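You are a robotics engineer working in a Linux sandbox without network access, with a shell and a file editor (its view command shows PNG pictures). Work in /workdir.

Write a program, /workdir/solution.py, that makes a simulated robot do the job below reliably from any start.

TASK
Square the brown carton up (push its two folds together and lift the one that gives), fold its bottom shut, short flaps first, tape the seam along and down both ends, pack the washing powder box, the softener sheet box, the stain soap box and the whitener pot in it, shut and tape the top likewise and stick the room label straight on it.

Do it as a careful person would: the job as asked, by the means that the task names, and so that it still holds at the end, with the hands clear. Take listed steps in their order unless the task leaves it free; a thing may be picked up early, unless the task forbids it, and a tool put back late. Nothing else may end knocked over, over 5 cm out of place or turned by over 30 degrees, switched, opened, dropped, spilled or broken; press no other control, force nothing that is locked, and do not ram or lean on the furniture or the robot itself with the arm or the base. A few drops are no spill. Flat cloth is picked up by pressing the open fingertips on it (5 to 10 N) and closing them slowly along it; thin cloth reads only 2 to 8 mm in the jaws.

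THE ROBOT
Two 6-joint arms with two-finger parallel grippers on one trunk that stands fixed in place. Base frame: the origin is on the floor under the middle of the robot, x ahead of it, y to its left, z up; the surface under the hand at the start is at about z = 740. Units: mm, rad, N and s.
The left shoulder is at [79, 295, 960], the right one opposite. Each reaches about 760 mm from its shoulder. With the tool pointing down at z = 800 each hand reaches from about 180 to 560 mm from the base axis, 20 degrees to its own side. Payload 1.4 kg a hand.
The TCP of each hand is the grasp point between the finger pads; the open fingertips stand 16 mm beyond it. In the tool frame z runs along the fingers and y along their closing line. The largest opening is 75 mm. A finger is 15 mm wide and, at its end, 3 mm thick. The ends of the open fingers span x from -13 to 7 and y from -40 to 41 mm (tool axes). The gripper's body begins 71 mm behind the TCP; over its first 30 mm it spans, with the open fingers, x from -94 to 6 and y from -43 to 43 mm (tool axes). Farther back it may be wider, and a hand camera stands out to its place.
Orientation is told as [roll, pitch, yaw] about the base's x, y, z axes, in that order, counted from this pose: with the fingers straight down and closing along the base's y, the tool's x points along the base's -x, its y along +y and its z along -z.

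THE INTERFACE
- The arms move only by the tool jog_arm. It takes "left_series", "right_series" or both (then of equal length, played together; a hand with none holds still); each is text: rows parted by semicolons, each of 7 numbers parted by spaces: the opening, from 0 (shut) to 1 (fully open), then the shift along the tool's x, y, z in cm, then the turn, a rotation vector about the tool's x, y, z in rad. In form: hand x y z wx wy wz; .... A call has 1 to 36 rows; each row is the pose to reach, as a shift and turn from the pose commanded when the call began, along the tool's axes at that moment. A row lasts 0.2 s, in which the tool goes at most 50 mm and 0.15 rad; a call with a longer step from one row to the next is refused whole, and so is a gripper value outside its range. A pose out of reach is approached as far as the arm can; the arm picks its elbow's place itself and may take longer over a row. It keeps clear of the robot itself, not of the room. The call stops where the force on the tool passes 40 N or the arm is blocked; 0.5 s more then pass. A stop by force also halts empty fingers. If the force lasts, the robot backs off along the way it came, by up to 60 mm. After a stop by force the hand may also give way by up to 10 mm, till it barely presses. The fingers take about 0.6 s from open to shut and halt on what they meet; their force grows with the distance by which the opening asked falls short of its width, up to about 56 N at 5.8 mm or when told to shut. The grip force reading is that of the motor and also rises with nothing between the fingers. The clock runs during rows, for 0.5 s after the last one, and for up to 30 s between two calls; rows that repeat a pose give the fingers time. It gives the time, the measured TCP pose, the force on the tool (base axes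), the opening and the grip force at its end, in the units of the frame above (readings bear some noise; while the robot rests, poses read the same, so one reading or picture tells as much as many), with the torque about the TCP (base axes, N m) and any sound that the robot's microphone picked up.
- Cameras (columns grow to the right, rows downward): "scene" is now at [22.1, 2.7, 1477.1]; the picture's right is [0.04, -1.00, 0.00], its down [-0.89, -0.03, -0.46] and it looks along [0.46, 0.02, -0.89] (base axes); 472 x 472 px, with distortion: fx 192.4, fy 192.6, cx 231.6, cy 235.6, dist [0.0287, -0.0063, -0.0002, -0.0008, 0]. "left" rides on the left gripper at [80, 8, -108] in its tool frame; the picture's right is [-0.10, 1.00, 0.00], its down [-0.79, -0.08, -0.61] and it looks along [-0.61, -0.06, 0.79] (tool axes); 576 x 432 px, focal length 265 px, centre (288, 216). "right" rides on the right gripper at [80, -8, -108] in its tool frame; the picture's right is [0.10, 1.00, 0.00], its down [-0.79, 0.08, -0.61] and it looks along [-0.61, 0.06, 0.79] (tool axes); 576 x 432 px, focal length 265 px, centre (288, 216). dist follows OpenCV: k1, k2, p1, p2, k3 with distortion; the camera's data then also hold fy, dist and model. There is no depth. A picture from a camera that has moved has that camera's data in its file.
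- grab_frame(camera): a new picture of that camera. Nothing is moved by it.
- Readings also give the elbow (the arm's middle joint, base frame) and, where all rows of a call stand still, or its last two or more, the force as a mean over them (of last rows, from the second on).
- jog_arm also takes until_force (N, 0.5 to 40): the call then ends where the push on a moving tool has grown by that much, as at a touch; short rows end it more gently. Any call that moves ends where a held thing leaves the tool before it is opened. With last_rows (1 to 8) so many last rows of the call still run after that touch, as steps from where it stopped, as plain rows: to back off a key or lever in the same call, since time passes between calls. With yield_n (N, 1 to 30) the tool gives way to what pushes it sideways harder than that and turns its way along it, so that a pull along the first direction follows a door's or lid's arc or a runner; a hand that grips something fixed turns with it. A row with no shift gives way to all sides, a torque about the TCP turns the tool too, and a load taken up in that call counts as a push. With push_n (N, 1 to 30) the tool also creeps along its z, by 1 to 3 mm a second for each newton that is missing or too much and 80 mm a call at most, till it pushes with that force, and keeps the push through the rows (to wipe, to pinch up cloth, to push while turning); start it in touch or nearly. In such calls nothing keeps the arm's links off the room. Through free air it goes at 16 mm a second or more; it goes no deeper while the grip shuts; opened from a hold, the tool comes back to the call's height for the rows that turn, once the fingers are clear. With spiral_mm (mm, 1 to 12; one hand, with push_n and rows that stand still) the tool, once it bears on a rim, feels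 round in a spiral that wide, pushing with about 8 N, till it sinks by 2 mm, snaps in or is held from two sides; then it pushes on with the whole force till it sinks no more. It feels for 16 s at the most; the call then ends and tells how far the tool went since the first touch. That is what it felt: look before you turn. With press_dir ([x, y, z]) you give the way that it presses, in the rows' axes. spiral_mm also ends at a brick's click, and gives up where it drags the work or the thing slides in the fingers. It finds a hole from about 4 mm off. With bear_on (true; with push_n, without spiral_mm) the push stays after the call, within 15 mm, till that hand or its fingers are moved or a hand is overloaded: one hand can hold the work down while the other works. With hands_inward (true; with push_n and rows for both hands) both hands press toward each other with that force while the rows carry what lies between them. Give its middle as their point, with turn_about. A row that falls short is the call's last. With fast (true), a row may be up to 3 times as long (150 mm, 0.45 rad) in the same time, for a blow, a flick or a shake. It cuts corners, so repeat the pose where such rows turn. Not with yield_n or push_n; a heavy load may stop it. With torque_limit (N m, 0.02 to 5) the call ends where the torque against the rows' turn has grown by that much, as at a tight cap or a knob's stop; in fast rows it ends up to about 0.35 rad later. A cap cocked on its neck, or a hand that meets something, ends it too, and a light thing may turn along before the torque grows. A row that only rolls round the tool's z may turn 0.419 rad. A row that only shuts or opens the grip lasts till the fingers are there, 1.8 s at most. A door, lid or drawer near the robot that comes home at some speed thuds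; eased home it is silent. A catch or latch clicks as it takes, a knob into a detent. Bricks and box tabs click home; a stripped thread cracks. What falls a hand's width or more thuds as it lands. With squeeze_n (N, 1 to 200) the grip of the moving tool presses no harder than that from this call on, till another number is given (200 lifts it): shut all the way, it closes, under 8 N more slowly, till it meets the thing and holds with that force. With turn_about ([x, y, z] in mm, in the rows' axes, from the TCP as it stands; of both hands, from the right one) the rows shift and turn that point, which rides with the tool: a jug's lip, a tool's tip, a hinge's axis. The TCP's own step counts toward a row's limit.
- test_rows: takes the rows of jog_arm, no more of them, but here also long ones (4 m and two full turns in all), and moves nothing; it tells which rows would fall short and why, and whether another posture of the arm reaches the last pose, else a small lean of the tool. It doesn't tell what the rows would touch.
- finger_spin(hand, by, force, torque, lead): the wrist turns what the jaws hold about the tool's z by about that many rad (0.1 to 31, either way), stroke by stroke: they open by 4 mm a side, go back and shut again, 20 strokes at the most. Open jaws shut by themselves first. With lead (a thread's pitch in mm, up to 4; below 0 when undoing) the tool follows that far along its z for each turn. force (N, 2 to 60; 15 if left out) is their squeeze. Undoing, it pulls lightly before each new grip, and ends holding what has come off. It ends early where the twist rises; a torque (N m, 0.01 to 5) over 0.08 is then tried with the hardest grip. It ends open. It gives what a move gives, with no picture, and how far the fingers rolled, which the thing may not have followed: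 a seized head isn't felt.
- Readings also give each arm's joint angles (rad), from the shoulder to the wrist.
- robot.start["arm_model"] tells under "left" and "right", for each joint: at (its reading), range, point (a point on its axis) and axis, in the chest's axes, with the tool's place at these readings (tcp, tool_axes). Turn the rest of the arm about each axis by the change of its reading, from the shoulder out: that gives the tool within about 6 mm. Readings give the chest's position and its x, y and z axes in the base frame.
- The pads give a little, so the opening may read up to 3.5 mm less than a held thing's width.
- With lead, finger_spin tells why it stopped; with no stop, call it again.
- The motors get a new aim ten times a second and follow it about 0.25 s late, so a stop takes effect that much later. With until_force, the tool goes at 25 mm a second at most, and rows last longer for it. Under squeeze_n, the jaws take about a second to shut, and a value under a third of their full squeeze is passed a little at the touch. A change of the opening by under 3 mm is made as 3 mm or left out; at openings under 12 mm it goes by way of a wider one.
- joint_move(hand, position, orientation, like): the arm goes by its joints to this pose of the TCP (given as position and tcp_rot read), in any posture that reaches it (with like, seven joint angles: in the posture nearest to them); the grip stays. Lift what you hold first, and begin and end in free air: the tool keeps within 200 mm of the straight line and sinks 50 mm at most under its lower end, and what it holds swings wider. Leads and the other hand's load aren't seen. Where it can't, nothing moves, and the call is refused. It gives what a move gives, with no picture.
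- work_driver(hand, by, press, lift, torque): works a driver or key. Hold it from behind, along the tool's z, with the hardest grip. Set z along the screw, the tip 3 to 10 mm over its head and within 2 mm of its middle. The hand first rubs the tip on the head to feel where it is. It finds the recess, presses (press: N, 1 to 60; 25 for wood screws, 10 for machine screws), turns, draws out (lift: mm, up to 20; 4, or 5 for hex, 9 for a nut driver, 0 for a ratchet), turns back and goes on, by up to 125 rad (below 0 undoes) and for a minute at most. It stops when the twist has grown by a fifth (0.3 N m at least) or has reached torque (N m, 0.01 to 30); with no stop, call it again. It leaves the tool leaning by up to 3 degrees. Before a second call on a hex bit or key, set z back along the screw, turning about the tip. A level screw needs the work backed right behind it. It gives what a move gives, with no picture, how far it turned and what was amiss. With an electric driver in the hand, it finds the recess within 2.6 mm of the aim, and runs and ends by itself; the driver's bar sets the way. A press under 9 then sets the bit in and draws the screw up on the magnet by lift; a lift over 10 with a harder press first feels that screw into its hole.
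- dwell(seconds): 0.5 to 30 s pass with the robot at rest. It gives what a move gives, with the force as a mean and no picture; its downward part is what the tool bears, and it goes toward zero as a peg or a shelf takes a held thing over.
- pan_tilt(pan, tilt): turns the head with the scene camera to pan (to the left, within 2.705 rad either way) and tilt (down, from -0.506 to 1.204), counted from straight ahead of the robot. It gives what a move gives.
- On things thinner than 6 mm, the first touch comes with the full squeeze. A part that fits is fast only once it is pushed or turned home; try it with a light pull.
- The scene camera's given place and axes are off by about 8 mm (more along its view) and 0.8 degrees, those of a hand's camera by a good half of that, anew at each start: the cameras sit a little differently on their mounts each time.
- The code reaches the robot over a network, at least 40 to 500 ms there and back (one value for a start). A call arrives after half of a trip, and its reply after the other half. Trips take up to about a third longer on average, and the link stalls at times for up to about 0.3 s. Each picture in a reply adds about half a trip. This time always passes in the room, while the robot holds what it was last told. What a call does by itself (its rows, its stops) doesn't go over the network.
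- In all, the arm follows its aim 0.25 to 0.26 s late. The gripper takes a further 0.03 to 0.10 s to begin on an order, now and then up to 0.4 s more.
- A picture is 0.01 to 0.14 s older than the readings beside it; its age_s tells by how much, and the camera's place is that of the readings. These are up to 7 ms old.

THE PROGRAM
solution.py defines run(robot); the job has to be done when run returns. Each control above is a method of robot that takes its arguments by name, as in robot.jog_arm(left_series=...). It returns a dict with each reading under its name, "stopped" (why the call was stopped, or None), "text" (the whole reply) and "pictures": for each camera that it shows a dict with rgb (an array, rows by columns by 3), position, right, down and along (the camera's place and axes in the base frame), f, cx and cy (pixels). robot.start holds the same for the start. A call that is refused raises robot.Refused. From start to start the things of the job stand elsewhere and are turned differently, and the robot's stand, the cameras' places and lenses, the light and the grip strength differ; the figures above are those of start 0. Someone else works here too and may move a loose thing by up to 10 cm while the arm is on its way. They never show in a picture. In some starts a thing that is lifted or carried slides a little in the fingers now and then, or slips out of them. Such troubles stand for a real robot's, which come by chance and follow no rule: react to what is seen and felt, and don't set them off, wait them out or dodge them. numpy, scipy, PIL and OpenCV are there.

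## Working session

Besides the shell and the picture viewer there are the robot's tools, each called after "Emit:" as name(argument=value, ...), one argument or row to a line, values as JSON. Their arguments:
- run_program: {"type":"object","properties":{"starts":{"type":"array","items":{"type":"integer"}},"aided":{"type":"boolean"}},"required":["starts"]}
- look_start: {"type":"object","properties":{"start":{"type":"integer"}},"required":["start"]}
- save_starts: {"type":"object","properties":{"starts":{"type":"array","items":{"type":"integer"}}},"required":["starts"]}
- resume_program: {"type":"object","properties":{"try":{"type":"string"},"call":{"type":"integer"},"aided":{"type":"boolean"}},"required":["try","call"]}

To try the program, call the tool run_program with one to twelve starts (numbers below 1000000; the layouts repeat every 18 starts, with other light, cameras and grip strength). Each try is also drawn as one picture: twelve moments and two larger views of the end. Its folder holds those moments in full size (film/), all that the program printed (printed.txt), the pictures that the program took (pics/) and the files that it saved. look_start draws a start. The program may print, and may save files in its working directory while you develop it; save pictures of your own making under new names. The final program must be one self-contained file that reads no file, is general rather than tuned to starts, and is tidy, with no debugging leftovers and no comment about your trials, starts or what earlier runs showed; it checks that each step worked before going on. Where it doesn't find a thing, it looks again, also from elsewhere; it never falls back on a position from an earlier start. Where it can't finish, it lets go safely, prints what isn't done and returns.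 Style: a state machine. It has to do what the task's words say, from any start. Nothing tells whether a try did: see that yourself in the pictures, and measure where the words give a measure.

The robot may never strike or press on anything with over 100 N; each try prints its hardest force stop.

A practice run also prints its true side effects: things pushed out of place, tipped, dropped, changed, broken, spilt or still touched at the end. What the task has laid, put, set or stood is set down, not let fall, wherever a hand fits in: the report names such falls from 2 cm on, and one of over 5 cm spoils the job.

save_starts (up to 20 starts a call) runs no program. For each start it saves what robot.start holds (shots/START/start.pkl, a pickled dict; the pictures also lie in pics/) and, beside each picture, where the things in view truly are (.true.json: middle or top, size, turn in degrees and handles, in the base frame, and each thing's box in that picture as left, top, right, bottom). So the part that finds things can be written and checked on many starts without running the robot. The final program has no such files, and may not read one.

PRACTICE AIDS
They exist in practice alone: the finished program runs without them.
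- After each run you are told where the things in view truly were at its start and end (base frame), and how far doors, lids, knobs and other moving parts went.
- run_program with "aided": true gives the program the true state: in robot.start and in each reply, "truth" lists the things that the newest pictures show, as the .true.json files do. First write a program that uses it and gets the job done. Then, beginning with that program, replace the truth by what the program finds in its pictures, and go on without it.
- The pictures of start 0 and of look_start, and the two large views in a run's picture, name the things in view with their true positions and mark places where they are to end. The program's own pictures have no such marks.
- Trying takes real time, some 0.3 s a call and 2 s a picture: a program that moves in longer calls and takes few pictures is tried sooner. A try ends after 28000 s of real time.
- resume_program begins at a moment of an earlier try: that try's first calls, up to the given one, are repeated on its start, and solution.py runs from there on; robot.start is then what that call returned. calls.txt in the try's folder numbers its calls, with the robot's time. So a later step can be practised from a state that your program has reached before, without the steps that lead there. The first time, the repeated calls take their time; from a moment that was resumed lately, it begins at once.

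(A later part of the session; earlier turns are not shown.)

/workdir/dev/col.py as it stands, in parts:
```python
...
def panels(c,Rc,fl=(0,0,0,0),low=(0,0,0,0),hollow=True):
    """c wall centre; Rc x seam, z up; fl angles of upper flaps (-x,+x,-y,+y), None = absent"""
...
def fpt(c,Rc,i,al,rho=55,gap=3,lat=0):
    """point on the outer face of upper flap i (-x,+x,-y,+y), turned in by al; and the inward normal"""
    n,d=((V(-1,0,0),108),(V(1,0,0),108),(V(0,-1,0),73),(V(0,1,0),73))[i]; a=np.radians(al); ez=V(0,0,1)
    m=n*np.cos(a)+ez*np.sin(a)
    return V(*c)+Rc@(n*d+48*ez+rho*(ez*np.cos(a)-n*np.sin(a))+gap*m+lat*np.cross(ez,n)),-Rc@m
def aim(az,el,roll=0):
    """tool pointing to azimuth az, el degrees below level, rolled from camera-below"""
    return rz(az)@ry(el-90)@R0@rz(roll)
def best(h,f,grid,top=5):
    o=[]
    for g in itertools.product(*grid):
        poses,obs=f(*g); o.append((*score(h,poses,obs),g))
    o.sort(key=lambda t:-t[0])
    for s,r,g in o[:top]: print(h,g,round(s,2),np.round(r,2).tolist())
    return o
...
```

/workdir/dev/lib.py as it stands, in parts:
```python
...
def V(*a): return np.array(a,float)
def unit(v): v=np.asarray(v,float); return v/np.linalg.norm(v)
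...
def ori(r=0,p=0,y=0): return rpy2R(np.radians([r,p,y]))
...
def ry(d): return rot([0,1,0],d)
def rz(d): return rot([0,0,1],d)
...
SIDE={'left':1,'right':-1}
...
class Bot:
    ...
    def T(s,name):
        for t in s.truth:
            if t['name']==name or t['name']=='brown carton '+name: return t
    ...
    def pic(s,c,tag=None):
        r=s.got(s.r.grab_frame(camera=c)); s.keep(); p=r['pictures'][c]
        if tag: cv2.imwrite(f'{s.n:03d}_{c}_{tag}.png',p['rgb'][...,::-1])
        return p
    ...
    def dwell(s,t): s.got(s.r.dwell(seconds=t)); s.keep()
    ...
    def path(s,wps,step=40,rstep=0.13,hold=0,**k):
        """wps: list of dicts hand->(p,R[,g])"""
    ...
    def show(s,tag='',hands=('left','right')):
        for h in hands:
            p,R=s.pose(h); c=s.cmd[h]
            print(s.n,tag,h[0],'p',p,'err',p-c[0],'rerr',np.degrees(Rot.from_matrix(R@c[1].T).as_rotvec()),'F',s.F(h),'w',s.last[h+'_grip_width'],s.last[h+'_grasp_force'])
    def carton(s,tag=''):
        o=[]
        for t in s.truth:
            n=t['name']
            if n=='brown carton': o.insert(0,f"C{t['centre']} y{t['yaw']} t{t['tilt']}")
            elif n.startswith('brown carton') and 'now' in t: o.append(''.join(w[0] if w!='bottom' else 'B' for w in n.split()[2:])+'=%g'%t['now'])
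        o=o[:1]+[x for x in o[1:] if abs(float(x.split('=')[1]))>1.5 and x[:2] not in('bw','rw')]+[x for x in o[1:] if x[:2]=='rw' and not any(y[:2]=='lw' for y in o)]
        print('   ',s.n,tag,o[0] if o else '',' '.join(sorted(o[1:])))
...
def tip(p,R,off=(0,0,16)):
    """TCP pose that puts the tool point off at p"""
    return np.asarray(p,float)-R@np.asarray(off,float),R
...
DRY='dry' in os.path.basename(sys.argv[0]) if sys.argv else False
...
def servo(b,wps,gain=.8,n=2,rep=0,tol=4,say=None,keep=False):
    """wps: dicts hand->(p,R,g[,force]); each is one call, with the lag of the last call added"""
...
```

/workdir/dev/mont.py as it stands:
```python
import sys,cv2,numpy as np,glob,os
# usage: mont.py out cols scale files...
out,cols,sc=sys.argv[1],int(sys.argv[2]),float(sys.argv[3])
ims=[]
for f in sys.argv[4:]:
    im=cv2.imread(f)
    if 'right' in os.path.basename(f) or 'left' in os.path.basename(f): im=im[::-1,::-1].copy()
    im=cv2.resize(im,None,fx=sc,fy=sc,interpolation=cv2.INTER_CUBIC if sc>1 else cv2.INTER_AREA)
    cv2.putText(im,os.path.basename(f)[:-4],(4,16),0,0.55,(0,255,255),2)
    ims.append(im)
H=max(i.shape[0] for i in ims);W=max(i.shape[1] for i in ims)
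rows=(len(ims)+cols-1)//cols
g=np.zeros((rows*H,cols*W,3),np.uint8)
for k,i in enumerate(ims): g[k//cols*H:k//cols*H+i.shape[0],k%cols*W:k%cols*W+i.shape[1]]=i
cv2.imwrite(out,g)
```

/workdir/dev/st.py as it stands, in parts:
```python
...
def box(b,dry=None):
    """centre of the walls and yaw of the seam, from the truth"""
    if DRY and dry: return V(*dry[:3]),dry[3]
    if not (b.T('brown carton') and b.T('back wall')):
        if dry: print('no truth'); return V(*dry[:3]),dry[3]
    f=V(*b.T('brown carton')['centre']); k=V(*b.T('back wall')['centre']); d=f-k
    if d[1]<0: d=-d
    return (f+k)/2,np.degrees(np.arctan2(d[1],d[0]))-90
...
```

```bash
cd /workdir
mkdir -p tmp && cat > tmp/ob.py <<'E'
import sys; sys.path.insert(0,'/workdir/dev')
from col import *
for cz,low in ((863,(0,0,0,0)),(795,(None,)*4)):
  for cx in (380,):
    c=V(cx,-40,cz); Rc=np.eye(3)
    for h,i in (('left',0),('right',1),('left',1),('right',0)):
        print('cz',cz,h,'flap',i)
        def f(az,el,ro):
            P=[];O=[]
            for al in (70,110,145):
                p,n=fpt(c,Rc,i,al,55,3); P.append((*tip(p,aim(az,el,ro)),.02))
                fl=[90,90,0,0]; fl[i]=al; O.append(panels(c,Rc,fl,low))
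            return P,O
        best(h,f,[range(-120,121,30),(60,70,80),range(-90,91,30)],3)
E
time python tmp/ob.py
```

```text
cz 863 left flap 0
left (-120, 60, -30) 0.14 [0.32, 11.04, 144.44]
left (-90, 80, -90) 0.13 [0.29, 10.34, 104.97]
left (-60, 80, -60) 0.12 [0.35, 9.4, 93.56]
cz 863 right flap 1
right (60, 60, -30) 0.14 [0.81, 11.04, 145.78]
right (0, 60, 0) 0.1 [0.7, 8.15, 136.19]
right (0, 60, 30) 0.09 [0.75, 7.24, 139.3]
cz 863 left flap 1
left (-60, 60, 30) 0.14 [0.75, 11.04, 145.78]
left (0, 60, 0) 0.1 [0.5, 8.15, 136.19]
left (0, 60, -30) 0.09 [0.59, 7.24, 139.3]
cz 863 right flap 0
right (120, 60, 30) 0.14 [0.33, 11.04, 144.44]
right (90, 80, 90) 0.13 [0.38, 10.34, 104.97]
right (-60, 80, -60) 0.12 [0.14, 9.4, 95.55]
cz 795 left flap 0
left (-120, 60, -30) 0.14 [0.57, 11.04, 77.78]
left (-90, 80, -90) 0.13 [0.54, 10.34, 58.25]
left (-60, 80, -60) 0.12 [0.6, 9.4, 43.93]
cz 795 right flap 1
right (60, 60, -30) 0.14 [1.06, 11.04, 77.78]
right (0, 60, 0) 0.1 [0.95, 8.15, 80.42]
right (0, 60, 30) 0.09 [0.96, 7.24, 77.78]
cz 795 left flap 1
left (-60, 60, 30) 0.14 [1.0, 11.04, 77.78]
left (0, 60, 0) 0.1 [0.76, 8.15, 80.42]
left (0, 60, -30) 0.09 [0.82, 7.24, 77.78]
cz 795 right flap 0
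right (120, 60, 30) 0.14 [0.58, 11.04, 77.78]
right (-90, 80, -90) 0.13 [0.28, 10.34, 60.02]
right (90, 80, 90) 0.13 [0.63, 10.34, 58.25]
real	0m8.583s
user	0m7.739s
sys	0m0.145s
```

```bash
cd /workdir && cat > solution.py <<'E'
import sys; sys.path.insert(0,'/workdir/dev')
from col import *
def run(robot):
    b=Bot(robot,res=(54,84)); Z=V(0,0,1)
    c,psi=box(b,(398,-54,863,12)); Rc=rz(psi); print(c,psi); b.carton()
    say=lambda E:(print(*E,end=''),b.carton())
    for h,i,R1,R0_,a0 in (('left',0,aim(-60,80,-60),aim(-60,55,-40),70),('right',1,aim(60,62,-30),aim(60,50,-30),85)):
        def S(al,up=0,rho=55):
            p,n=fpt(c,Rc,i,al,rho,3); return {h:(*tip(p+up*Z,Rc@(R0_ if up>60 else R1)),.02,n*(al/25)*(up==0))}
        b.path([{h:S(a0,105)[h][:3]},{h:S(a0,20)[h][:3]}])
        b.servo([S(a) for a in (a0,90,105,120,133,143)],rep=2,say=say); b.show(hands=[h])
        b.dwell(25); b.carton(); b.show(hands=[h])
        for a in (120,100,80): b.path([{h:S(a,1)[h][:3]}],hold=1); b.carton()
        s=SIDE[h]; b.path([{h:S(90,120)[h][:3]},{h:(*tip(c+Rc@V(0,s*143,220),aim(-s*75,18,0)),.02)}],hold=1); b.carton()
        c,psi=box(b,(*c,psi)); Rc=rz(psi); print(c,psi)
    b.obs=panels(c,Rc,(90,90,0,0))
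    def G(h,x,z,f=5):
        s=SIDE[h]; d=unit(V(0,-s*z,-x)) if x>0 else V(0,-s,0); t=np.clip(x/50,0,1)
        return (*tip(c+Rc@V(0,s*(73-x),48+z),aim(-s*75+psi/2,18+12*t,0)),.02,Rc@d*f)
    b.path([{h:G(h,-30,130)[:3] for h in SIDE},{h:G(h,-28,58)[:3] for h in SIDE}]); b.carton(); b.obs=()
    b.servo([{h:G(h,*a) for h in SIDE} for a in ((-15,58,0),(0,58,1),(12,56,2),(24,51,4))],say=say)
    if not DRY and b.T('front bottom flap') and b.T('front bottom flap')['now']<14: return
    b.servo([{h:G(h,*a) for h in SIDE} for a in ((36,41),(45,30),(51,16),(53,3),(53,0))],rep=1,say=say,keep=True)
    b.show(); b.dwell(30); b.carton(); b.pic('scene')
    b.path([{h:G(h,40,40)[:3] for h in SIDE},{h:G(h,-30,90)[:3] for h in SIDE}],hold=1); b.carton(); b.pic('scene')
E
python dev/dry.py | grep -o 'line.*\|dry ok.*\|!!.*'
```

```text
dry ok, 128 s
```

Emit:
resume_program(
  try="054_start0",
  call=84,
  aided=true,
)

```text
start 0: the program ran to its end; ended at 233 s after 33 calls; force stops 0; side effects: kit carton back bottom is still touched; kit carton front bottom is still touched; picture: runs/055_start0/film.png
truly, at the start (base frame, mm): brown carton middle [308.0, -19.0, 742.0], turned -90.0 degrees; washing powder box middle [401.0, 391.0, 760.0], turned 145.0 degrees; brown carton inside top [266.0, -19.0, 818.0], turned -90.0 degrees; softener sheet box middle [352.0, 321.0, 757.0], turned 145.0 degrees; stain soap box middle [335.0, 222.0, 757.0], turned 145.0 degrees; whitener pot middle [264.0, 271.0, 764.0], turned 145.0 degrees; room label middle [550.0, -365.0, 815.0], turned -108.0 degrees; brown carton left bottom flap middle [226.0, 17.0, 748.0], turned to 0.0 degrees (shut 90.0, open 0.0); brown carton left wall middle [308.0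, 16.0, 748.0], turned to 2.0 degrees (shut 90.0, open 0.0); brown carton front bottom flap middle [222.0, -18.0, 742.0], turned to 0.0 degrees (shut 90.0, open 0.0); brown carton left top flap middle [391.0, 16.0, 748.0], turned to 0.0 degrees (shut 90.0, open 0.0); brown carton front top flap middle [395.0, -19.0, 742.0], turned to 0.0 degrees (shut 90.0, open 0.0); brown carton back bottom flap middle [221.0, -168.0, 751.0], turned to 0.0 degrees (shut 90.0, open 0.0); brown carton back wall middle [307.0, -169.0, 751.0], turned to 178.0 degrees (shut 90.0, open 0.0); goods tray middle [350.0, 319.0, 746.0], turned 145.0 degrees; brown carton back top flap middle [394.0, -169.0, 751.0], turned to 0.0 degrees (shut 90.0, open 0.0)
truly, at the end (base frame, mm): brown carton middle [363.0, 15.0, 864.0], turned -167.0 degrees; washing powder box middle [401.0, 391.0, 760.0], turned 145.0 degrees; brown carton inside top [380.0, -60.0, 906.0], turned -167.0 degrees; softener sheet box middle [352.0, 321.0, 757.0], turned 145.0 degrees; stain soap box middle [335.0, 222.0, 757.0], turned 145.0 degrees; whitener pot middle [264.0, 271.0, 764.0], turned 145.0 degrees; room label middle [550.0, -365.0, 815.0], turned -108.0 degrees; brown carton front bottom flap middle [364.0, 9.0, 950.0], turned to 10.0 degrees (shut 90.0, open 0.0); brown carton back bottom flap middle [397.0, -128.0, 950.0], turned to 10.2 degrees (shut 90.0, open 0.0); brown carton back wall middle [398.0, -135.0, 864.0], turned to 90.1 degrees (shut 90.0, open 0.0); brown carton right bottom flap middle [307.0, -77.0, 919.0], turned to 74.3 degrees (shut 90.0, open 0.0); brown carton left bottom flap middle [454.0, -43.0, 919.0], turned to 74.3 degrees (shut 90.0, open 0.0); brown carton right wall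 middle [272.0, -85.0, 864.0], turned to 89.9 degrees (shut 90.0, open 0.0); brown carton front top flap middle [363.0, 15.0, 778.0], turned to 0.3 degrees (shut 90.0, open 0.0); brown carton back top flap middle [398.0, -133.0, 778.0], turned to 1.7 degrees (shut 90.0, open 0.0); brown carton right top flap middle [272.0, -85.0, 782.0], turned to 1.1 degrees (shut 90.0, open 0.0)
truly, parts that move: brown carton left bottom flap turns from 90 (shut) to 0 (open) degrees: 0 at the start, 0 to 126.9 on the way, 74.3 at the end; brown carton left wall turns from 90 (shut) to 0 (open) degrees: 2 at the start, 2 to 89.9 on the way, 89.9 at the end; brown carton front bottom flap turns from 90 (shut) to 0 (open) degrees: 0 at the start, -2.3 to 10.1 on the way, 10 at the end; brown carton left top flap turns from 90 (shut) to 0 (open) degrees: 0 at the start, 0 to 0 on the way, 0 at the end; brown carton front top flap turns from 90 (shut) to 0 (open) degrees: 0 at the start, 0 to 3.3 on the way, 0.3 at the end; brown carton back bottom flap turns from 90 (shut) to 0 (open) degrees: 0 at the start, -1.4 to 10.2 on the way, 10.2 at the end; brown carton back wall turns from 90 (shut) to 0 (open) degrees: 178 at the start, 90.1 to 178 on the way, 90.1 at the end; brown carton back top flap turns from 90 (shut) to 0 (open) degrees: 0 at the start, 0 to 1.7 on the way, 1.7 at the end
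0 t90 lBf=75.2 lw=87.1 rBf=119.7
[-4.3  0.9 -4.3]    93  C[337.0, 11.0, 864.0] y-166.0 t90 lBf=74.2 lw=87.3 rBf=108.4
93  l p [320.9 -66.6 881.3] err [-0.   2.3 -9.7] rerr [ 1.1  1.3 -0.3] F [ 5.5 -5.8 -0.7] w 1.0 0.1
    94  C[336.0, 11.0, 864.0] y-166.0 t90 lBf=74.2 lw=87.3 rBf=106.6
94  l p [320.7 -66.8 883.1] err [-0.2  2.1 -7.9] rerr [ 0.9  1.  -0.3] F [ 4.9 -3.9 -0.5] w 1.0 0.0
    95  C[335.0, 10.0, 864.0] y-166.0 t90 lBf=74.2 lw=87.4 rBf=97.3
    96  C[335.0, 10.0, 864.0] y-166.0 t90 lBf=74.2 lw=87.4 rBf=97.3
    97  C[335.0, 10.0, 864.0] y-166.0 t90 lBf=74.2 lw=87.4 rBf=97.3
    98  C[335.0, 10.0, 864.0] y-166.0 t90 lBf=74.2 lw=87.4 rBf=97.3
[350.5 -65.  864. ] 11.676737830953996
[-10.3  -6.3  -1.9]    100  C[335.0, 10.0, 864.0] y-166.0 t90 lBf=81.4 lw=87.4 rBf=91.2
[-2.7 -2.3 -0.9]    101  C[336.0, 11.0, 864.0] y-166.0 t90 lBf=83.1 lw=87.4 rBf=91.2
[5.8 1.7 3.5]    102  C[342.0, 15.0, 864.0] y-166.0 t90 lBf=91.3 lw=87.4 rBf=74.1
[10.   4.8  5.7]    103  C[350.0, 19.0, 864.0] y-166.0 t90 lBf=101.6 lw=87.4 rBf=73.8
[9.6 5.3 5.2]    104  C[355.0, 21.0, 864.0] y-166.0 t90 lBf=112.6 lw=87.2 rBf=73.8
[7.1 4.5 5.5]    105  C[356.0, 20.0, 864.0] y-166.0 t90 lBf=120.1 lw=87.1 rBf=73.8
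[11.7  3.3  5.2]    106  C[361.0, 20.0, 864.0] y-167.0 t90 lBf=120.1 lw=87.1 rBf=73.8
[10.9  2.9  4.9]    107  C[361.0, 20.0, 864.0] y-167.0 t90 lBf=120.2 lw=87.1 rBf=73.8
107  r p [430.  -54.6 888.9] err [12.8  9.4 17.7] rerr [ 2.2 -4.8  0.1] F [-5.4 -2.5  2.4] w 1.3 0.5
    108  C[361.0, 20.0, 864.0] y-167.0 t90 lBf=119.9 lw=87.1 rBf=73.8
108  r p [428.1 -56.2 888. ] err [10.9  7.8 16.8] rerr [ 2.1 -3.9  0.2] F [-4.5 -0.8  3. ] w 1.0 0.1
    109  C[361.0, 19.0, 864.0] y-167.0 t90 lBf=105.3 lw=87.3 rBf=73.8
    110  C[361.0, 19.0, 864.0] y-167.0 t90 lBf=104.2 lw=87.3 rBf=73.8
    111  C[361.0, 19.0, 864.0] y-167.0 t90 lBf=103.9 lw=87.3 rBf=73.8
    112  C[361.0, 19.0, 864.0] y-167.0 t90 lBf=103.9 lw=87.3 rBf=73.8
[375.  -56.5 864. ] 10.50506386991735
    113  C[361.0, 19.0, 864.0] y-167.0 t90 lBf=103.9 lw=87.3 rBf=73.8
[-1.8  3.   1.4] [ 0.2 -2.  -0.7]    114  C[361.0, 19.0, 864.0] y-167.0 t90 lBf=103.9 lw=87.3 rBf=73.8
[ -5.7   4.2 -10.6] [-0.  -1.5 -1.6]    115  C[360.0, 21.0, 864.0] y-167.0 t90 bBf=3.9 fBf=3.8 lBf=74.7 lw=88.3 rBf=73.9
[7.2 5.1 3.4] [ 9.8 -9.2 -0.9]    116  C[362.0, 16.0, 864.0] y-167.0 t90 bBf=10 fBf=10 lBf=74.2 lw=89.9 rBf=74.2
[ -2.3  19.3 -22.6] [ 15.8 -20.9  -4.5]    117  C[363.0, 15.0, 864.0] y-167.0 t90 bBf=10.2 fBf=10.1 lBf=74.3 lw=89.9 rBf=74.2
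```

```bash
cd /workdir && head -14 runs/055_start0/printed.txt
```

```text
[398.  -54.5 864. ] 11.96512883774885
    84  C[382.0, 21.0, 864.0] y-166.0 t90 lBf=95.9 lw=87.4 rBf=71.7
[0.5 4.3 1.4]    86  C[382.0, 21.0, 864.0] y-166.0 t90 lBf=95.9 lw=87.4 rBf=71.7
[-3.   2.7  0.3]    87  C[382.0, 21.0, 864.0] y-166.0 t90 lBf=89.5 lw=87.4 rBf=85.8
[-4.6  1.  -0. ]    88  C[381.0, 18.0, 864.0] y-166.0 t90 lBf=74.1 lw=87.4 rBf=103.1
[-6.6 -0.3 -0.2]    89  C[381.0, 18.0, 864.0] y-166.0 t90 lBf=74.1 lw=87.3 rBf=120.2
[-8.5 -0.1 -7. ]    90  C[363.0, 16.0, 864.0] y-166.0 t90 lBf=74.1 lw=87 rBf=129.7
[-8.   0.9 -8.8]    91  C[344.0, 12.0, 864.0] y-166.0 t90 lBf=75.1 lw=87 rBf=121.9
[-6.1  0.9 -9.5]    92  C[343.0, 12.0, 864.0] y-166.0 t90 lBf=75.2 lw=87.1 rBf=119.7
[-4.3  0.9 -4.3]    93  C[337.0, 11.0, 864.0] y-166.0 t90 lBf=74.2 lw=87.3 rBf=108.4
93  l p [320.9 -66.6 881.3] err [-0.   2.3 -9.7] rerr [ 1.1  1.3 -0.3] F [ 5.5 -5.8 -0.7] w 1.0 0.1
    94  C[336.0, 11.0, 864.0] y-166.0 t90 lBf=74.2 lw=87.3 rBf=106.6
94  l p [320.7 -66.8 883.1] err [-0.2  2.1 -7.9] rerr [ 0.9  1.  -0.3] F [ 4.9 -3.9 -0.5] w 1.0 0.0
    95  C[335.0, 10.0, 864.0] y-166.0 t90 lBf=74.2 lw=87.4 rBf=97.3
```

View /workdir/runs/055_start0/film.png

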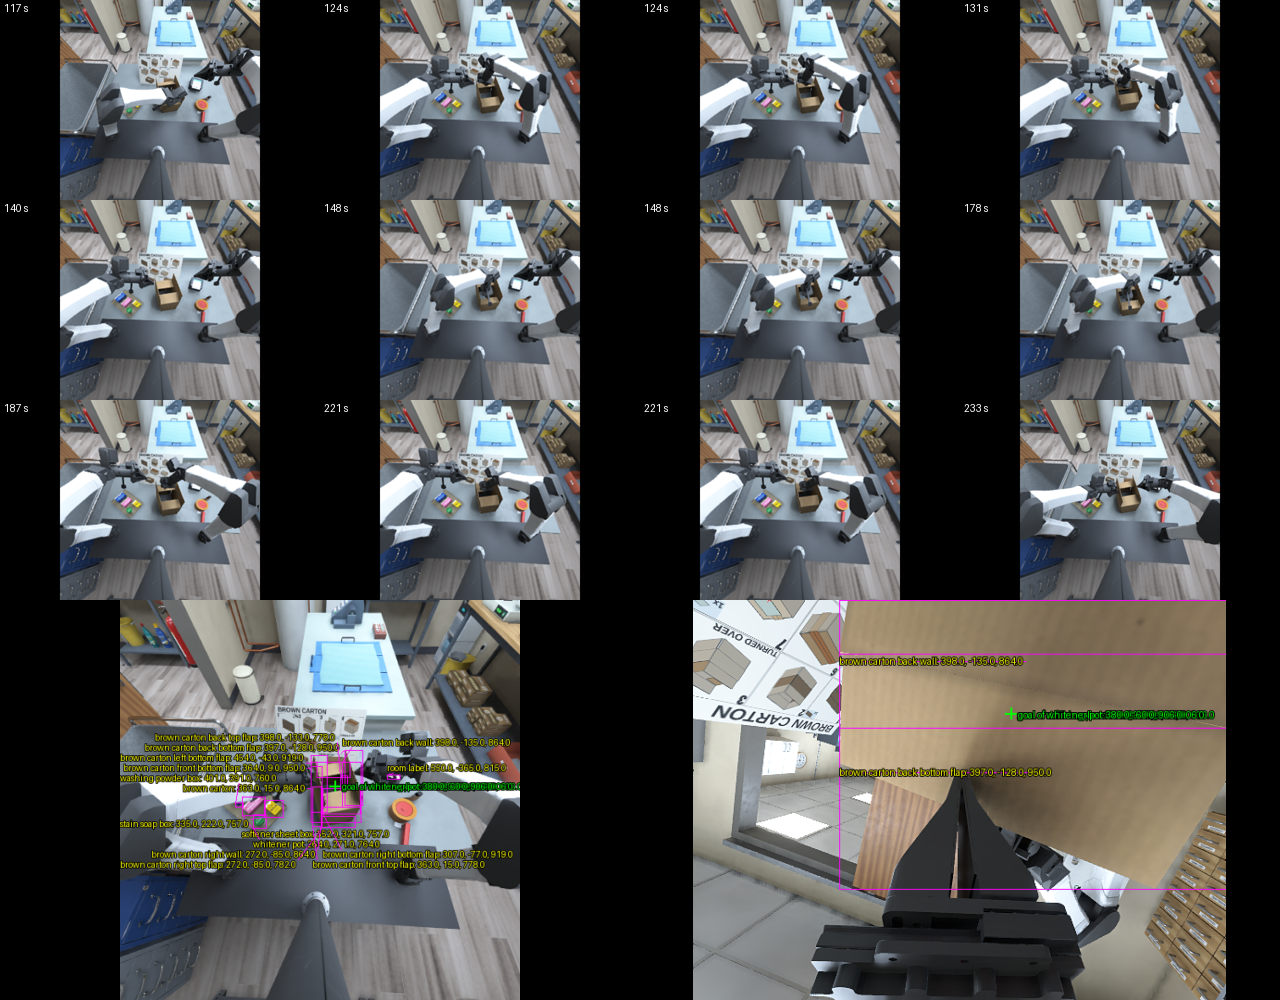

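```bash
cd /workdir
cat > tmp/ob.py <<'E'
import sys; sys.path.insert(0,'/workdir/dev')
from col import *
def strad(c,Rc,i,yaw,lean,side,lat,z,w,xin):
    """inner fingertip at xin from the hinge, z above it"""
    s=1 if i==0 else -1
    R=Rc@ry(-s*lean)@rx(side)@ori(0,0,yaw); k=np.sign((Rc.T@R[:,1])[0]*s)
    return (*tip(c+Rc@V(s*(xin-108),lat,48+z),R,(0,k*w/2,16)),w/75)
if __name__=='__main__':
  for cz,low in ((863,(0,0,0,0)),):
    c=V(380,-40,cz); Rc=np.eye(3)
    for h,i in (('left',0),('right',1),('left',1),('right',0)):
        print('cz',cz,h,'flap',i)
        def f(yaw,lean,side,lat):
            P=[];O=[]
            for z,w,x in ((10,75,55),(-35,70,45),(-40,30,22)):
                P.append(strad(c,Rc,i,yaw,lean,side,lat,z,w,x)); O.append([o for k,o in enumerate(panels(c,Rc,(90,90,0,0),low)) if k>5])
            return P,O
        best(h,f,[(-120,-90,-70,70,90,120),(-15,0,15),(-30,-15,0,15,30),(-40,-20,0,20,40)],3)
E
time python tmp/ob.py
```

```text
cz 863 left flap 0
left (-90, 15, 0, 40) 0.24 [0.48, 19.0, 59.91]
left (-90, 0, 0, 40) 0.23 [0.23, 19.0, 81.31]
left (-90, 15, -15, 20) 0.21 [0.77, 16.92, 58.95]
cz 863 right flap 1
right (90, -15, 0, -40) 0.24 [0.38, 19.0, 155.02]
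right (90, -15, 15, -20) 0.19 [0.59, 15.46, 152.35]
right (90, 0, 15, -20) 0.16 [0.16, 15.88, 156.23]
cz 863 left flap 1
left (-90, -15, -15, 20) 0.19 [0.45, 15.46, 152.35]
left (-90, -15, -30, 0) 0.12 [0.76, 9.3, 148.02]
left (-90, 0, -30, 0) 0.12 [0.2, 9.3, 151.75]
cz 863 right flap 0
right (90, 15, 0, -40) 0.24 [0.59, 19.0, 59.91]
right (90, 0, 0, -40) 0.24 [0.34, 19.0, 81.31]
right (90, 15, 15, -20) 0.21 [0.82, 16.92, 58.95]
real	0m9.323s
user	0m8.418s
sys	0m0.203s
```

```bash
cd /workdir && cat >> dev/col.py <<'E'
def strad(c,Rc,i,z,w,xm,lat=35,lean=10):
    """open jaws astride short wall i, their middle xm inside the hinge, tips z above it"""
    s=1 if i==0 else -1
    return (*tip(c+Rc@V(s*(xm-108),s*lat,48+z),Rc@ry(-lean)@ori(0,0,-90*s)),w/75)
E
cat > solution.py <<'E'
import sys; sys.path.insert(0,'/workdir/dev')
from col import *
def run(robot):
    b=Bot(robot,res=(55,112)); Z=V(0,0,1)
    c,psi=box(b,(375,-56,863,10.5)); Rc=rz(psi); print(c,psi); b.carton()
    say=lambda E:(print(*E,end=''),b.carton())
    for h,i in (('left',0),('right',1)):
        S=lambda *a,**k:{h:strad(c,Rc,i,*a,**k)}; s=SIDE[h]
        up={h:(*tip(c+Rc@V(-s*91,s*30,150),Rc@aim(-90*s,55,0)),1)}
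        b.obs=panels(c,Rc,(90,90,0,0))[5:]
        b.path([up,S(45,75,17)]); b.obs=()
        b.servo([S(20,75,17),S(0,75,17),S(-20,75,15),S(-38,75,10),S(-40,55,12),S(-40,40,10),S(-40,28,7)],rep=1,say=say); b.show(hands=[h])
        b.dwell(2); b.carton()
        b.path([S(-40,75,10)],hold=3); b.carton()
        b.path([S(40,75,17),up,{h:(*tip(c+Rc@V(0,s*143,220),aim(-s*75,18,0)),.02)}],hold=1); b.carton()
        c,psi=box(b,(*c,psi)); Rc=rz(psi); print(c,psi)
    b.obs=panels(c,Rc,(90,90,0,0))
    def G(h,x,z,f=5):
        s=SIDE[h]; d=unit(V(0,-s*z,-x)) if x>0 else V(0,-s,0); t=np.clip(x/50,0,1)
        return (*tip(c+Rc@V(0,s*(73-x),48+z),aim(-s*75+psi/2,18+12*t,0)),.02,Rc@d*f)
    b.path([{h:G(h,-30,130)[:3] for h in SIDE},{h:G(h,-28,58)[:3] for h in SIDE}]); b.carton(); b.obs=()
    b.servo([{h:G(h,*a) for h in SIDE} for a in ((-15,58,0),(0,58,1),(12,56,2),(24,51,4))],say=say)
    if not DRY and b.T('front bottom flap') and b.T('front bottom flap')['now']<14: return
    b.servo([{h:G(h,*a) for h in SIDE} for a in ((36,41),(45,30),(51,16),(53,3),(53,0))],rep=1,say=say,keep=True)
    b.show(); b.dwell(5); b.carton(); b.pic('scene')
    b.path([{h:G(h,40,40)[:3] for h in SIDE},{h:G(h,-30,90)[:3] for h in SIDE}],hold=1); b.carton(); b.pic('scene')
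E
python dev/dry.py | grep -o 'line.*\|dry ok.*\|!!.*'
```

```text
!! reach right row 5 [ 471.6  -77.9 1026.1] [0.37, 0.95, 0.24, 1.82, 0.97, -1.34] -0.28reach
```

```bash
cd /workdir && sed -i 's/Rc@V(-s\*91,s\*30,150),Rc@aim(-90\*s,55,0)/Rc@V(-s*85,s*15,140),Rc@ry(-15)@aim(-90*s,50,0)/; s/S(45,75,17)/S(32,75,17)/; s/S(40,75,17)/S(32,75,17)/; s/strad(c,Rc,i,\*a,\*\*k)/strad(c,Rc,i,*a,lean=15,**k)/' solution.py && python dev/dry.py | grep -o 'line.*\|dry ok.*\|!!.*'
```

```text
dry ok, 52 s
```

Emit:
resume_program(
  try="055_start0",
  call=112,
  aided=true,
)

```text
start 0: the program ran to its end; ended at 286 s after 39 calls; force stops 0; side effects: none; picture: runs/056_start0/film.png
truly, at the start (base frame, mm): brown carton middle [308.0, -19.0, 742.0], turned -90.0 degrees; washing powder box middle [401.0, 391.0, 760.0], turned 145.0 degrees; brown carton inside top [266.0, -19.0, 818.0], turned -90.0 degrees; softener sheet box middle [352.0, 321.0, 757.0], turned 145.0 degrees; stain soap box middle [335.0, 222.0, 757.0], turned 145.0 degrees; whitener pot middle [264.0, 271.0, 764.0], turned 145.0 degrees; room label middle [550.0, -365.0, 815.0], turned -108.0 degrees; brown carton left bottom flap middle [226.0, 17.0, 748.0], turned to 0.0 degrees (shut 90.0, open 0.0); brown carton left wall middle [308.0, 16.0, 748.0], turned to 2.0 degrees (shut 90.0, open 0.0); brown carton front bottom flap middle [222.0, -18.0, 742.0], turned to 0.0 degrees (shut 90.0, open 0.0); brown carton left top flap middle [391.0, 16.0, 748.0], turned to 0.0 degrees (shut 90.0, open 0.0); brown carton front top flap middle [395.0, -19.0, 742.0], turned to 0.0 degrees (shut 90.0, open 0.0); brown carton back bottom flap middle [221.0, -168.0, 751.0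], turned to 0.0 degrees (shut 90.0, open 0.0); brown carton back wall middle [307.0, -169.0, 751.0], turned to 178.0 degrees (shut 90.0, open 0.0); goods tray middle [350.0, 319.0, 746.0], turned 145.0 degrees; brown carton back top flap middle [394.0, -169.0, 751.0], turned to 0.0 degrees (shut 90.0, open 0.0)
truly, at the end (base frame, mm): brown carton middle [341.0, 36.0, 864.0], turned -149.0 degrees; softener sheet box middle [352.0, 321.0, 757.0], turned 145.0 degrees; stain soap box middle [335.0, 222.0, 757.0], turned 145.0 degrees; whitener pot middle [264.0, 271.0, 764.0], turned 145.0 degrees; room label middle [550.0, -365.0, 815.0], turned -108.0 degrees; brown carton back bottom flap middle [399.0, -74.0, 935.0], turned to 52.4 degrees (shut 90.0, open 0.0); brown carton front bottom flap middle [357.0, 10.0, 935.0], turned to 52.5 degrees (shut 90.0, open 0.0); brown carton back wall middle [414.0, -100.0, 864.0], turned to 92.6 degrees (shut 90.0, open 0.0); brown carton right bottom flap middle [315.0, -71.0, 909.0], turned to 89.2 degrees (shut 90.0, open 0.0); brown carton left bottom flap middle [440.0, 7.0, 908.0], turned to 90.0 degrees (shut 90.0, open 0.0); brown carton right wall middle [282.0, -89.0, 864.0], turned to 87.4 degrees (shut 90.0, open 0.0); brown carton back top flap middle [414.0, -99.0, 778.0], turned to 0.2 degrees (shut 90.0, open 0.0); brown carton front top flap middle [342.0, 35.0, 778.0], turned to 1.5 degrees (shut 90.0, open 0.0); brown carton right top flap middle [282.0, -89.0, 782.0], turned to 1.0 degrees (shut 90.0, open 0.0); carton leaflet middle [679.0, 12.0, 873.0], turned -93.0 degrees; red tape gun middle [302.0, -385.0, 769.0], turned -17.0 degrees
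truly, parts that move: brown carton left bottom flap turns from 90 (shut) to 0 (open) degrees: 0 at the start, 0 to 153 on the way, 90 at the end; brown carton left wall turns from 90 (shut) to 0 (open) degrees: 2 at the start, 2 to 2 on the way, 2 at the end; brown carton front bottom flap turns from 90 (shut) to 0 (open) degrees: 0 at the start, -1.5 to 90.3 on the way, 52.5 at the end; brown carton left top flap turns from 90 (shut) to 0 (open) degrees: 0 at the start, 0 to 0.1 on the way, 0.1 at the end; brown carton front top flap turns from 90 (shut) to 0 (open) degrees: 0 at the start, 0 to 1.5 on the way, 1.5 at the end; brown carton back bottom flap turns from 90 (shut) to 0 (open) degrees: 0 at the start, -1.4 to 90.3 on the way, 52.4 at the end; brown carton back wall turns from 90 (shut) to 0 (open) degrees: 178 at the start, 91.8 to 178 on the way, 92.6 at the end; brown carton back top flap turns from 90 (shut) to 0 (open) degrees: 0 at the start, 0 to 1.5 on the way, 0.2 at the end
-0.4]    127  C[358.0, 21.0, 864.0] y-165.0 t90 lBf=95.7 rBf=88.5 rw=87.4
[-1.5 -2.7  5.5]    128  C[358.0, 21.0, 864.0] y-165.0 t90 lBf=109.1 rBf=88.5 rw=87.4
[2.6 0.5 3.8]    129  C[359.0, 22.0, 864.0] y-165.0 t90 lBf=130.8 rBf=88.5 rw=87.4
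[7.1 1.9 3.5]    130  C[364.0, 20.0, 864.0] y-162.0 t90 lBf=131.6 rBf=88.5 rw=87.4
[7.9 3.6 3.2]    131  C[358.0, 14.0, 864.0] y-159.0 t90 lBf=140.9 rBf=87.3 rw=87.4
[7.7 3.8 3.8]    132  C[355.0, 14.0, 864.0] y-160.0 t90 lBf=153 rBf=87.3 rw=87.4
[6.6 3.1 3.7]    133  C[355.0, 14.0, 864.0] y-160.0 t90 lBf=152.9 rBf=87.3 rw=87.4
133  r p [482.8 -63.6 891.2] err [22.3  7.  19.9] rerr [ 1.8 -7.6 -0.7] F [-4.7 -2.5  3. ] w 28.1 3.7
    134  C[354.0, 14.0, 864.0] y-160.0 t90 lBf=152.6 rBf=87.3 rw=87.4
    135  C[354.0, 14.0, 864.0] y-159.0 t90 lBf=132.1 rBf=87.3 rw=87.4
    136  C[341.0, 33.0, 864.0] y-148.0 t90 lBf=94.1 rBf=86.5 rw=87.4
[378.5 -34.  864. ] 29.235804568700033
    137  C[341.0, 33.0, 864.0] y-148.0 t90 lBf=94.1 rBf=86.5 rw=87.4
[ -6.8   2.2 -10. ] [ -2.1  -4.1 -12.5]    138  C[341.0, 33.0, 864.0] y-148.0 t90 lBf=94.1 rBf=86.5 rw=87.4
[-4.4  2.2 -4.5] [ 2.4 -1.9 -2.1]    139  C[340.0, 36.0, 864.0] y-149.0 t90 bBf=3.1 fBf=3.9 lBf=90.4 rBf=86.6 rw=87.5
[ 6.3 -1.5 10.7] [ 4.7 -2.7  1.9]    140  C[341.0, 34.0, 864.0] y-149.0 t90 bBf=12.2 fBf=16.9 lBf=90 rBf=86.8 rw=87.8
[-0.9 -0.6  2. ] [ 3.6 -1.   1.5]    141  C[341.0, 34.0, 864.0] y-149.0 t90 bBf=24.7 fBf=27.6 lBf=90 rBf=87.2 rw=88.1
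[ 0.1 -1.8  1.6] [1.6 1.6 1. ]    142  C[341.0, 34.0, 864.0] y-149.0 t90 bBf=42.5 fBf=44.9 lBf=90 rBf=88 rw=88.2
[ 0.8 -1.7  0.8] [0.9 1.5 1.7]    143  C[341.0, 34.0, 864.0] y-149.0 t90 bBf=55.9 fBf=60.3 lBf=90 rBf=88.6 rw=88.2
[ 0.3 -0.1  0.2] [0.9 0.7 7. ]    144  C[340.0, 35.0, 864.0] y-149.0 t90 bBf=64.9 fBf=76.4 lBf=90 rBf=88.9 rw=88.1
[ 3.7 -1.   2.8] [-8.  -0.3  1.6]    145  C[340.0, 35.0, 864.0] y-149.0 t90 bBf=84 fBf=87.3 lBf=90 rBf=89.5 rw=88
[ 2.8 -0.7  2.4] [-5.9  0.7 -1.9]    146  C[340.0, 35.0, 864.0] y-149.0 t90 bBf=90.3 fBf=90.3 lBf=90 rBf=90 rw=88
[ 2.8 -0.9  2.2] [-4.3  0.8 -2. ]    147  C[340.0, 35.0, 864.0] y-149.0 t90 bBf=90.3 fBf=90.3 lBf=90 rBf=90 rw=88
147  l p [364.7  -5.4 922.2] err [ 22.3 -19.7  41.4] rerr [-6.3 -6.6 -0.4] F [0.5 1.1 8.5] w 2.3 0.1
147  r p [383.9 -64.5 918. ] err [ 4.4  6.6 18.6] rerr [ 2.6 -2.5  0.3] F [-2.4  0.1  6.3] w 0.7 0.1
    148  C[340.0, 35.0, 864.0] y-149.0 t90 bBf=90.3 fBf=90.3 lBf=90 rBf=90 rw=88
    150  C[341.0, 36.0, 864.0] y-149.0 t90 bBf=52.4 fBf=52.5 rBf=89.2 rw=87.4
```

```bash
cd /workdir
ls runs/03[0-8]*/*.png runs/00*/*.png runs/01*/*.png | grep -v film | head -60; ls tmp/*.png | head -60
```

```text
runs/004_start0/004_right_board.png
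runs/004_start0/006_right_board2.png
runs/004_start0/008_right_board3.png
runs/004_start0/011_right_label.png
runs/004_start0/013_right_label2.png
runs/004_start0/015_right_label3.png
runs/004_start0/018_right_gun.png
runs/004_start0/020_right_gun3.png
runs/004_start0/023_right_gun4.png
runs/005_start0/007_left_a.png
runs/005_start0/008_right_a.png
runs/005_start0/009_scene_a.png
runs/005_start0/014_left_b.png
runs/005_start0/015_right_b.png
runs/005_start0/022_left_c.png
runs/005_start0/023_right_c.png
runs/005_start0/024_scene_c.png
runs/006_start0/009_right_b.png
runs/006_start0/015_right_c.png
runs/007_start0/007_left_b.png
runs/007_start0/008_right_b.png
runs/007_start0/014_left_c.png
runs/007_start0/015_right_c.png
runs/008_start0/023_scene_a.png
runs/010_start0/023_scene_a.png
runs/010_start0/028_scene_b.png
runs/011_start0/025_scene_a.png
runs/011_start0/030_scene_b.png
runs/016_start0/040_scene_a.png
runs/016_start0/047_scene_b.png
tmp/a.png
tmp/b.png
tmp/c.png
tmp/m.png
tmp/scenes0.png
tmp/scenes1.png
```

```bash
cd /workdir && python dev/mont.py tmp/m.png 2 1.3 runs/004_start0/006_right_board2.png runs/004_start0/018_right_gun.png runs/004_start0/020_right_gun3.png runs/004_start0/023_right_gun4.png; cat runs/032_start0/solution.py; cat runs/034_start0/solution.py; cat runs/038_start0/solution.py
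```

```text
import sys; sys.path.insert(0,'/workdir/dev')
from col import *
from gun import *
def run(robot):
    b=Bot(robot,res=(31,16)); Z=V(0,0,1); b.strict=False
    P=b.cmd['right']
    b.path([dict(left=view('left',(330,-200,900),(280,-480,800),(25,38)))],hold=1)
    for z in (10,20,35,50,70,90,110,140,170):
        b.path([dict(right=(P[0]+z*Z,P[1]),step=10)],hold=2); b.show(hands=['right']); print('   T',b.last['right_torque']); gunpose(b,(0,0,0))
        if z in (50,110): b.pic('right'); b.pic('left')
import sys; sys.path.insert(0,'/workdir/dev')
from col import *
from gun import *
def run(robot):
    b=Bot(robot,res=(33,38)); Z=V(0,0,1)
    G=grip(15,ug=-55,flip=-1)
    def H(x,z,be,f=(0,0,0),psi=-10,y=-130):
        return gload(hand(V(400,y,z)+rz(psi)@V(x,0,0),gunR(psi,be),G),G,f)
    def gp(tag=''):
        r,be=roller(b.pose('right'),G)
        print(b.n,tag,'roller',r,round(be),'F',b.F('right'),[x for x in b.truth if 'tape' in x['name'] and 'gun' not in x['name']])
    PL=tip(V(400,10,747),ori(-30,0,-20))
    b.path([dict(left=(PL[0]+80*Z,PL[1],1)),dict(left=PL,step=20),dict(left=load('left',PL,(0,0,-8)),n=2)],hold=1); b.show(hands=['left'])
    b.path([dict(right=H(10,800,60))],hold=2); gp(); b.pic('left')
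    b.path([dict(right=H(10,759,60),step=10)],hold=2); gp()
    b.path([dict(right=H(10,759,60,(0,0,-5)),step=10)],hold=2); gp(); b.pic('left')
    for x in (-15,-40,-65,-90):
        b.path([dict(right=H(x,759,60,(0,0,-5)),step=10)],hold=2); gp(); b.carton()
    b.pic('left')
    b.path([dict(right=H(-95,800,60),step=10)],hold=2); gp(); b.carton(); b.pic('left'); b.pic('scene')
import sys; sys.path.insert(0,'/workdir/dev')
from col import *
from gun import *
def run(robot):
    b=Bot(robot,res=(34,42)); Z=V(0,0,1)
    G0=grip(15,ug=-55,flip=-1); G=trueG(b,G0)
    def H(x,z,be,f=(0,0,0),psi=0,y=16):
        return gload(hand(V(400,y,z)+rz(psi)@V(x,0,0),gunR(psi,be),G),G,f,W=4)
    def gp(tag=''):
        r,be=roller(b.pose('right'),G); t=b.T('red tape gun'); c,R=truegun(b,G)
        print(b.n,tag,'roller',r,round(be),'true',c+R@ROLL,'F',b.F('right'),t['tilt'],[x for x in b.truth if 'tape' in x['name'] and 'gun' not in x['name']])
    PL=tip(V(330,78,747),ori(-45,0,0))
    b.path([dict(left=(b.cmd['left'][0]+90*Z,None,.02),right=H(0,820,75,y=-130)),dict(left=(PL[0]+60*Z,PL[1])),dict(left=PL,step=20),dict(left=load('left',PL,(0,0,-10)),n=2)],hold=1)
    b.path([dict(right=H(-10,800,75),step=20)],hold=2); gp()
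    b.path([dict(right=H(-10,757,75),step=10),dict(right=H(-10,757,75,(0,0,-8)),n=3)],hold=2); gp()
    for x in (-50,-90,-130):
        b.path([dict(right=H(x,757,75,(-2,0,-8)),step=10)],hold=2); gp(); b.carton(); b.pic('left')
    b.path([dict(right=H(-130,757,105,(0,0,-8)),step=10)],hold=2); gp(); b.carton(); b.pic('left')
    b.path([dict(right=H(-170,757,105,(-2,0,-8)),step=10)],hold=2); gp(); b.carton(); b.pic('left')
    b.path([dict(right=H(-60,757,105,(2,0,-8)),step=10)],hold=2); gp(); b.carton(); b.pic('left')
```

View /workdir/tmp/m.png

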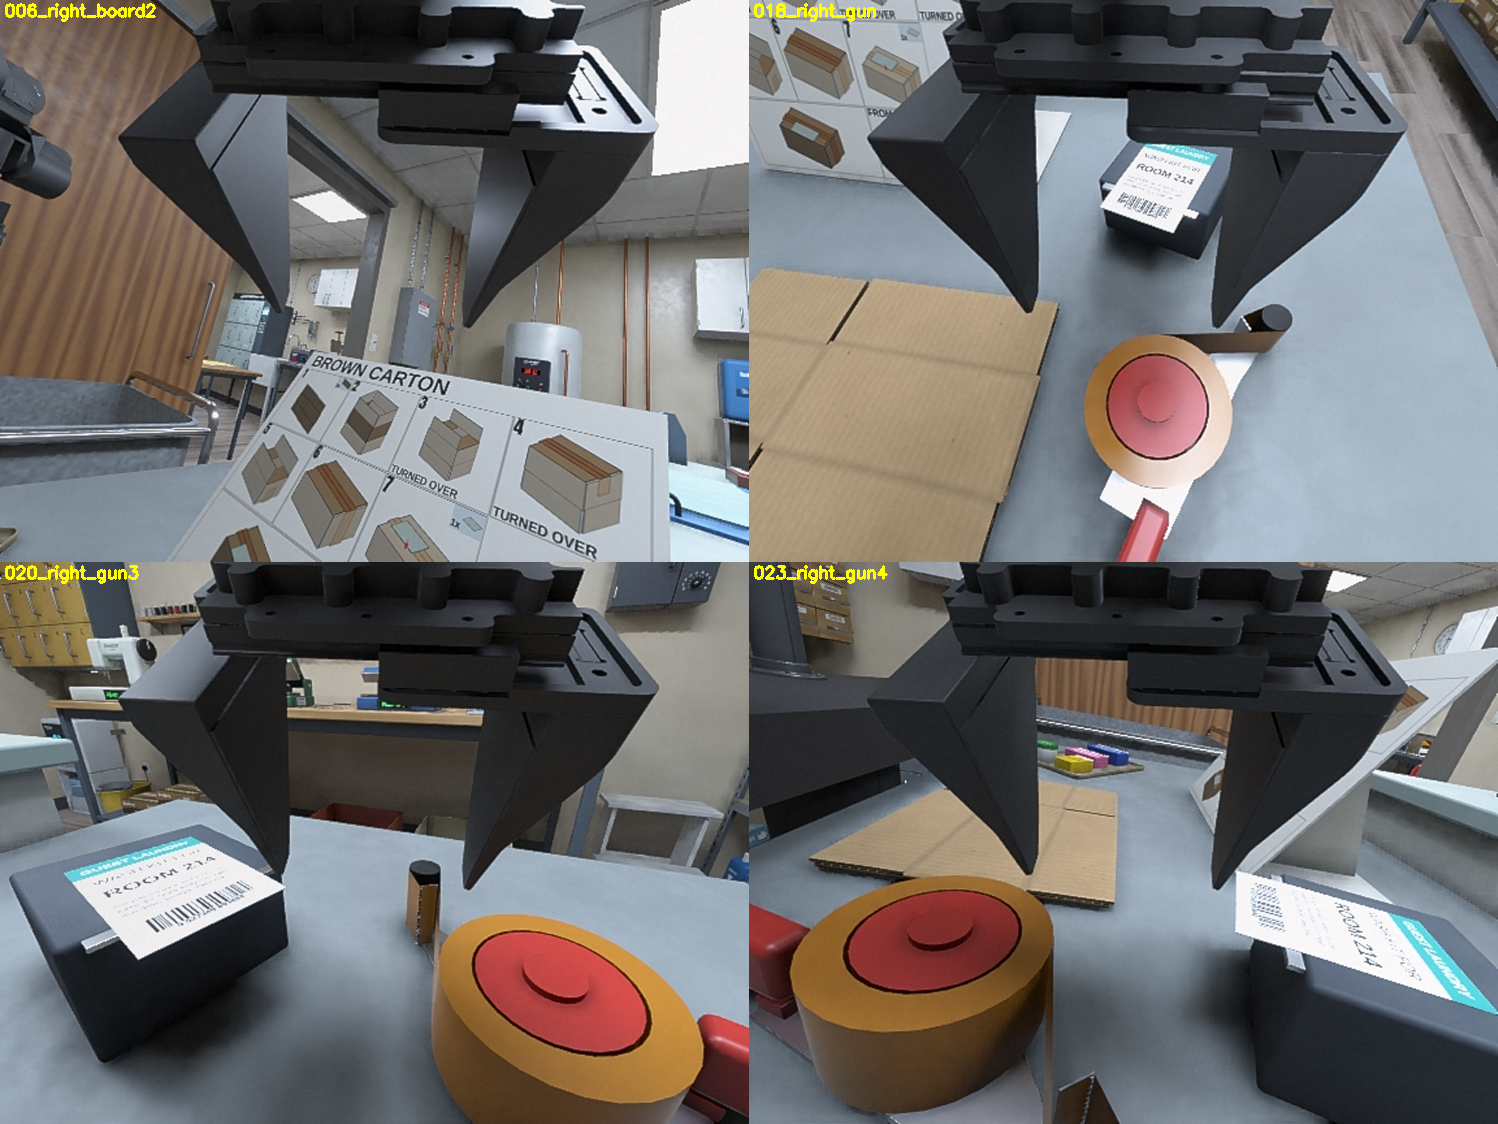

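```bash
cd /workdir && cat runs/031_start0/solution.py runs/033_start0/solution.py; cat runs/056_start0/calls.txt | tail -3
```

```text
import sys; sys.path.insert(0,'/workdir/dev')
from col import *
from gun import *
def run(robot):
    b=Bot(robot); Z=V(0,0,1)
    b.path([dict(right=(V(380,-150,880),ori(0,0,0),1),left=view('left',(430,170,1000),(400,-150,970),(25,)))],hold=2)
    b.pic('left')
    b.path([dict(left=(V(300,300,950),ori(),.02))])
    c,yaw=gunpose(b,(302,-385,-17)) if DRY or b.T('red tape gun') else (V(302,-385,769),-17)
    swing(b,c,yaw,55)
    b.path([dict(right=(V(330,-200,930),ori(0,0,0),1))]); b.pic('scene')
    c,yaw=gunpose(b,(310,-430,38))
    G=grip(15,ug=-55,flip=-1); P=(c+rz(yaw)@G[0],rz(yaw)@G[1])
    b.jm('right',P[0]+140*Z,P[1]); b.pic('right')
    b.path([dict(right=(*P,1),step=25)],hold=1); b.settle(right=P); b.pic('right')
    b.path([dict(right=(None,None,0))],hold=3); b.show(hands=['right']); gunpose(b,(0,0,0))
    b.path([dict(right=(P[0]+170*Z,P[1]),step=20)],hold=2); b.show(hands=['right']); b.pic('right')
    print(b.T('red tape gun'))
import sys; sys.path.insert(0,'/workdir/dev')
from col import *
from gun import *
def run(robot):
    b=Bot(robot,res=(32,30)); Z=V(0,0,1)
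    G=grip(15,ug=-55,flip=-1)
    def H(x,z,be,psi=-10,y=-80,f=(0,0,0)):
        return hand(V(400,y,z)+rz(psi)@V(x,0,0),gunR(psi,be),G)
    def gp():
        t=b.T('red tape gun'); print('   gun',t and (t['centre'],t['yaw'],t['tilt'],t.get('handles')), [x for x in b.truth if 'tape' in x['name'] and 'gun' not in x['name']])
    b.path([dict(left=view('left',(440,40,900),(640,0,850),(38,)))],hold=1); b.pic('left')
    b.path([dict(left=(V(300,250,950),ori(),1))])
    b.path(jline('right',b.cmd['right'],H(0,850,60),lift=30),hold=2); b.show(hands=['right']); gp()
    b.path([dict(left=view('left',(400,90,860),(400,-80,860),(38,)))],hold=1); b.pic('left'); b.pic('right')
149 283.4 s grab_frame
150 285.3 s jog_arm
151 285.4 s grab_frame
```

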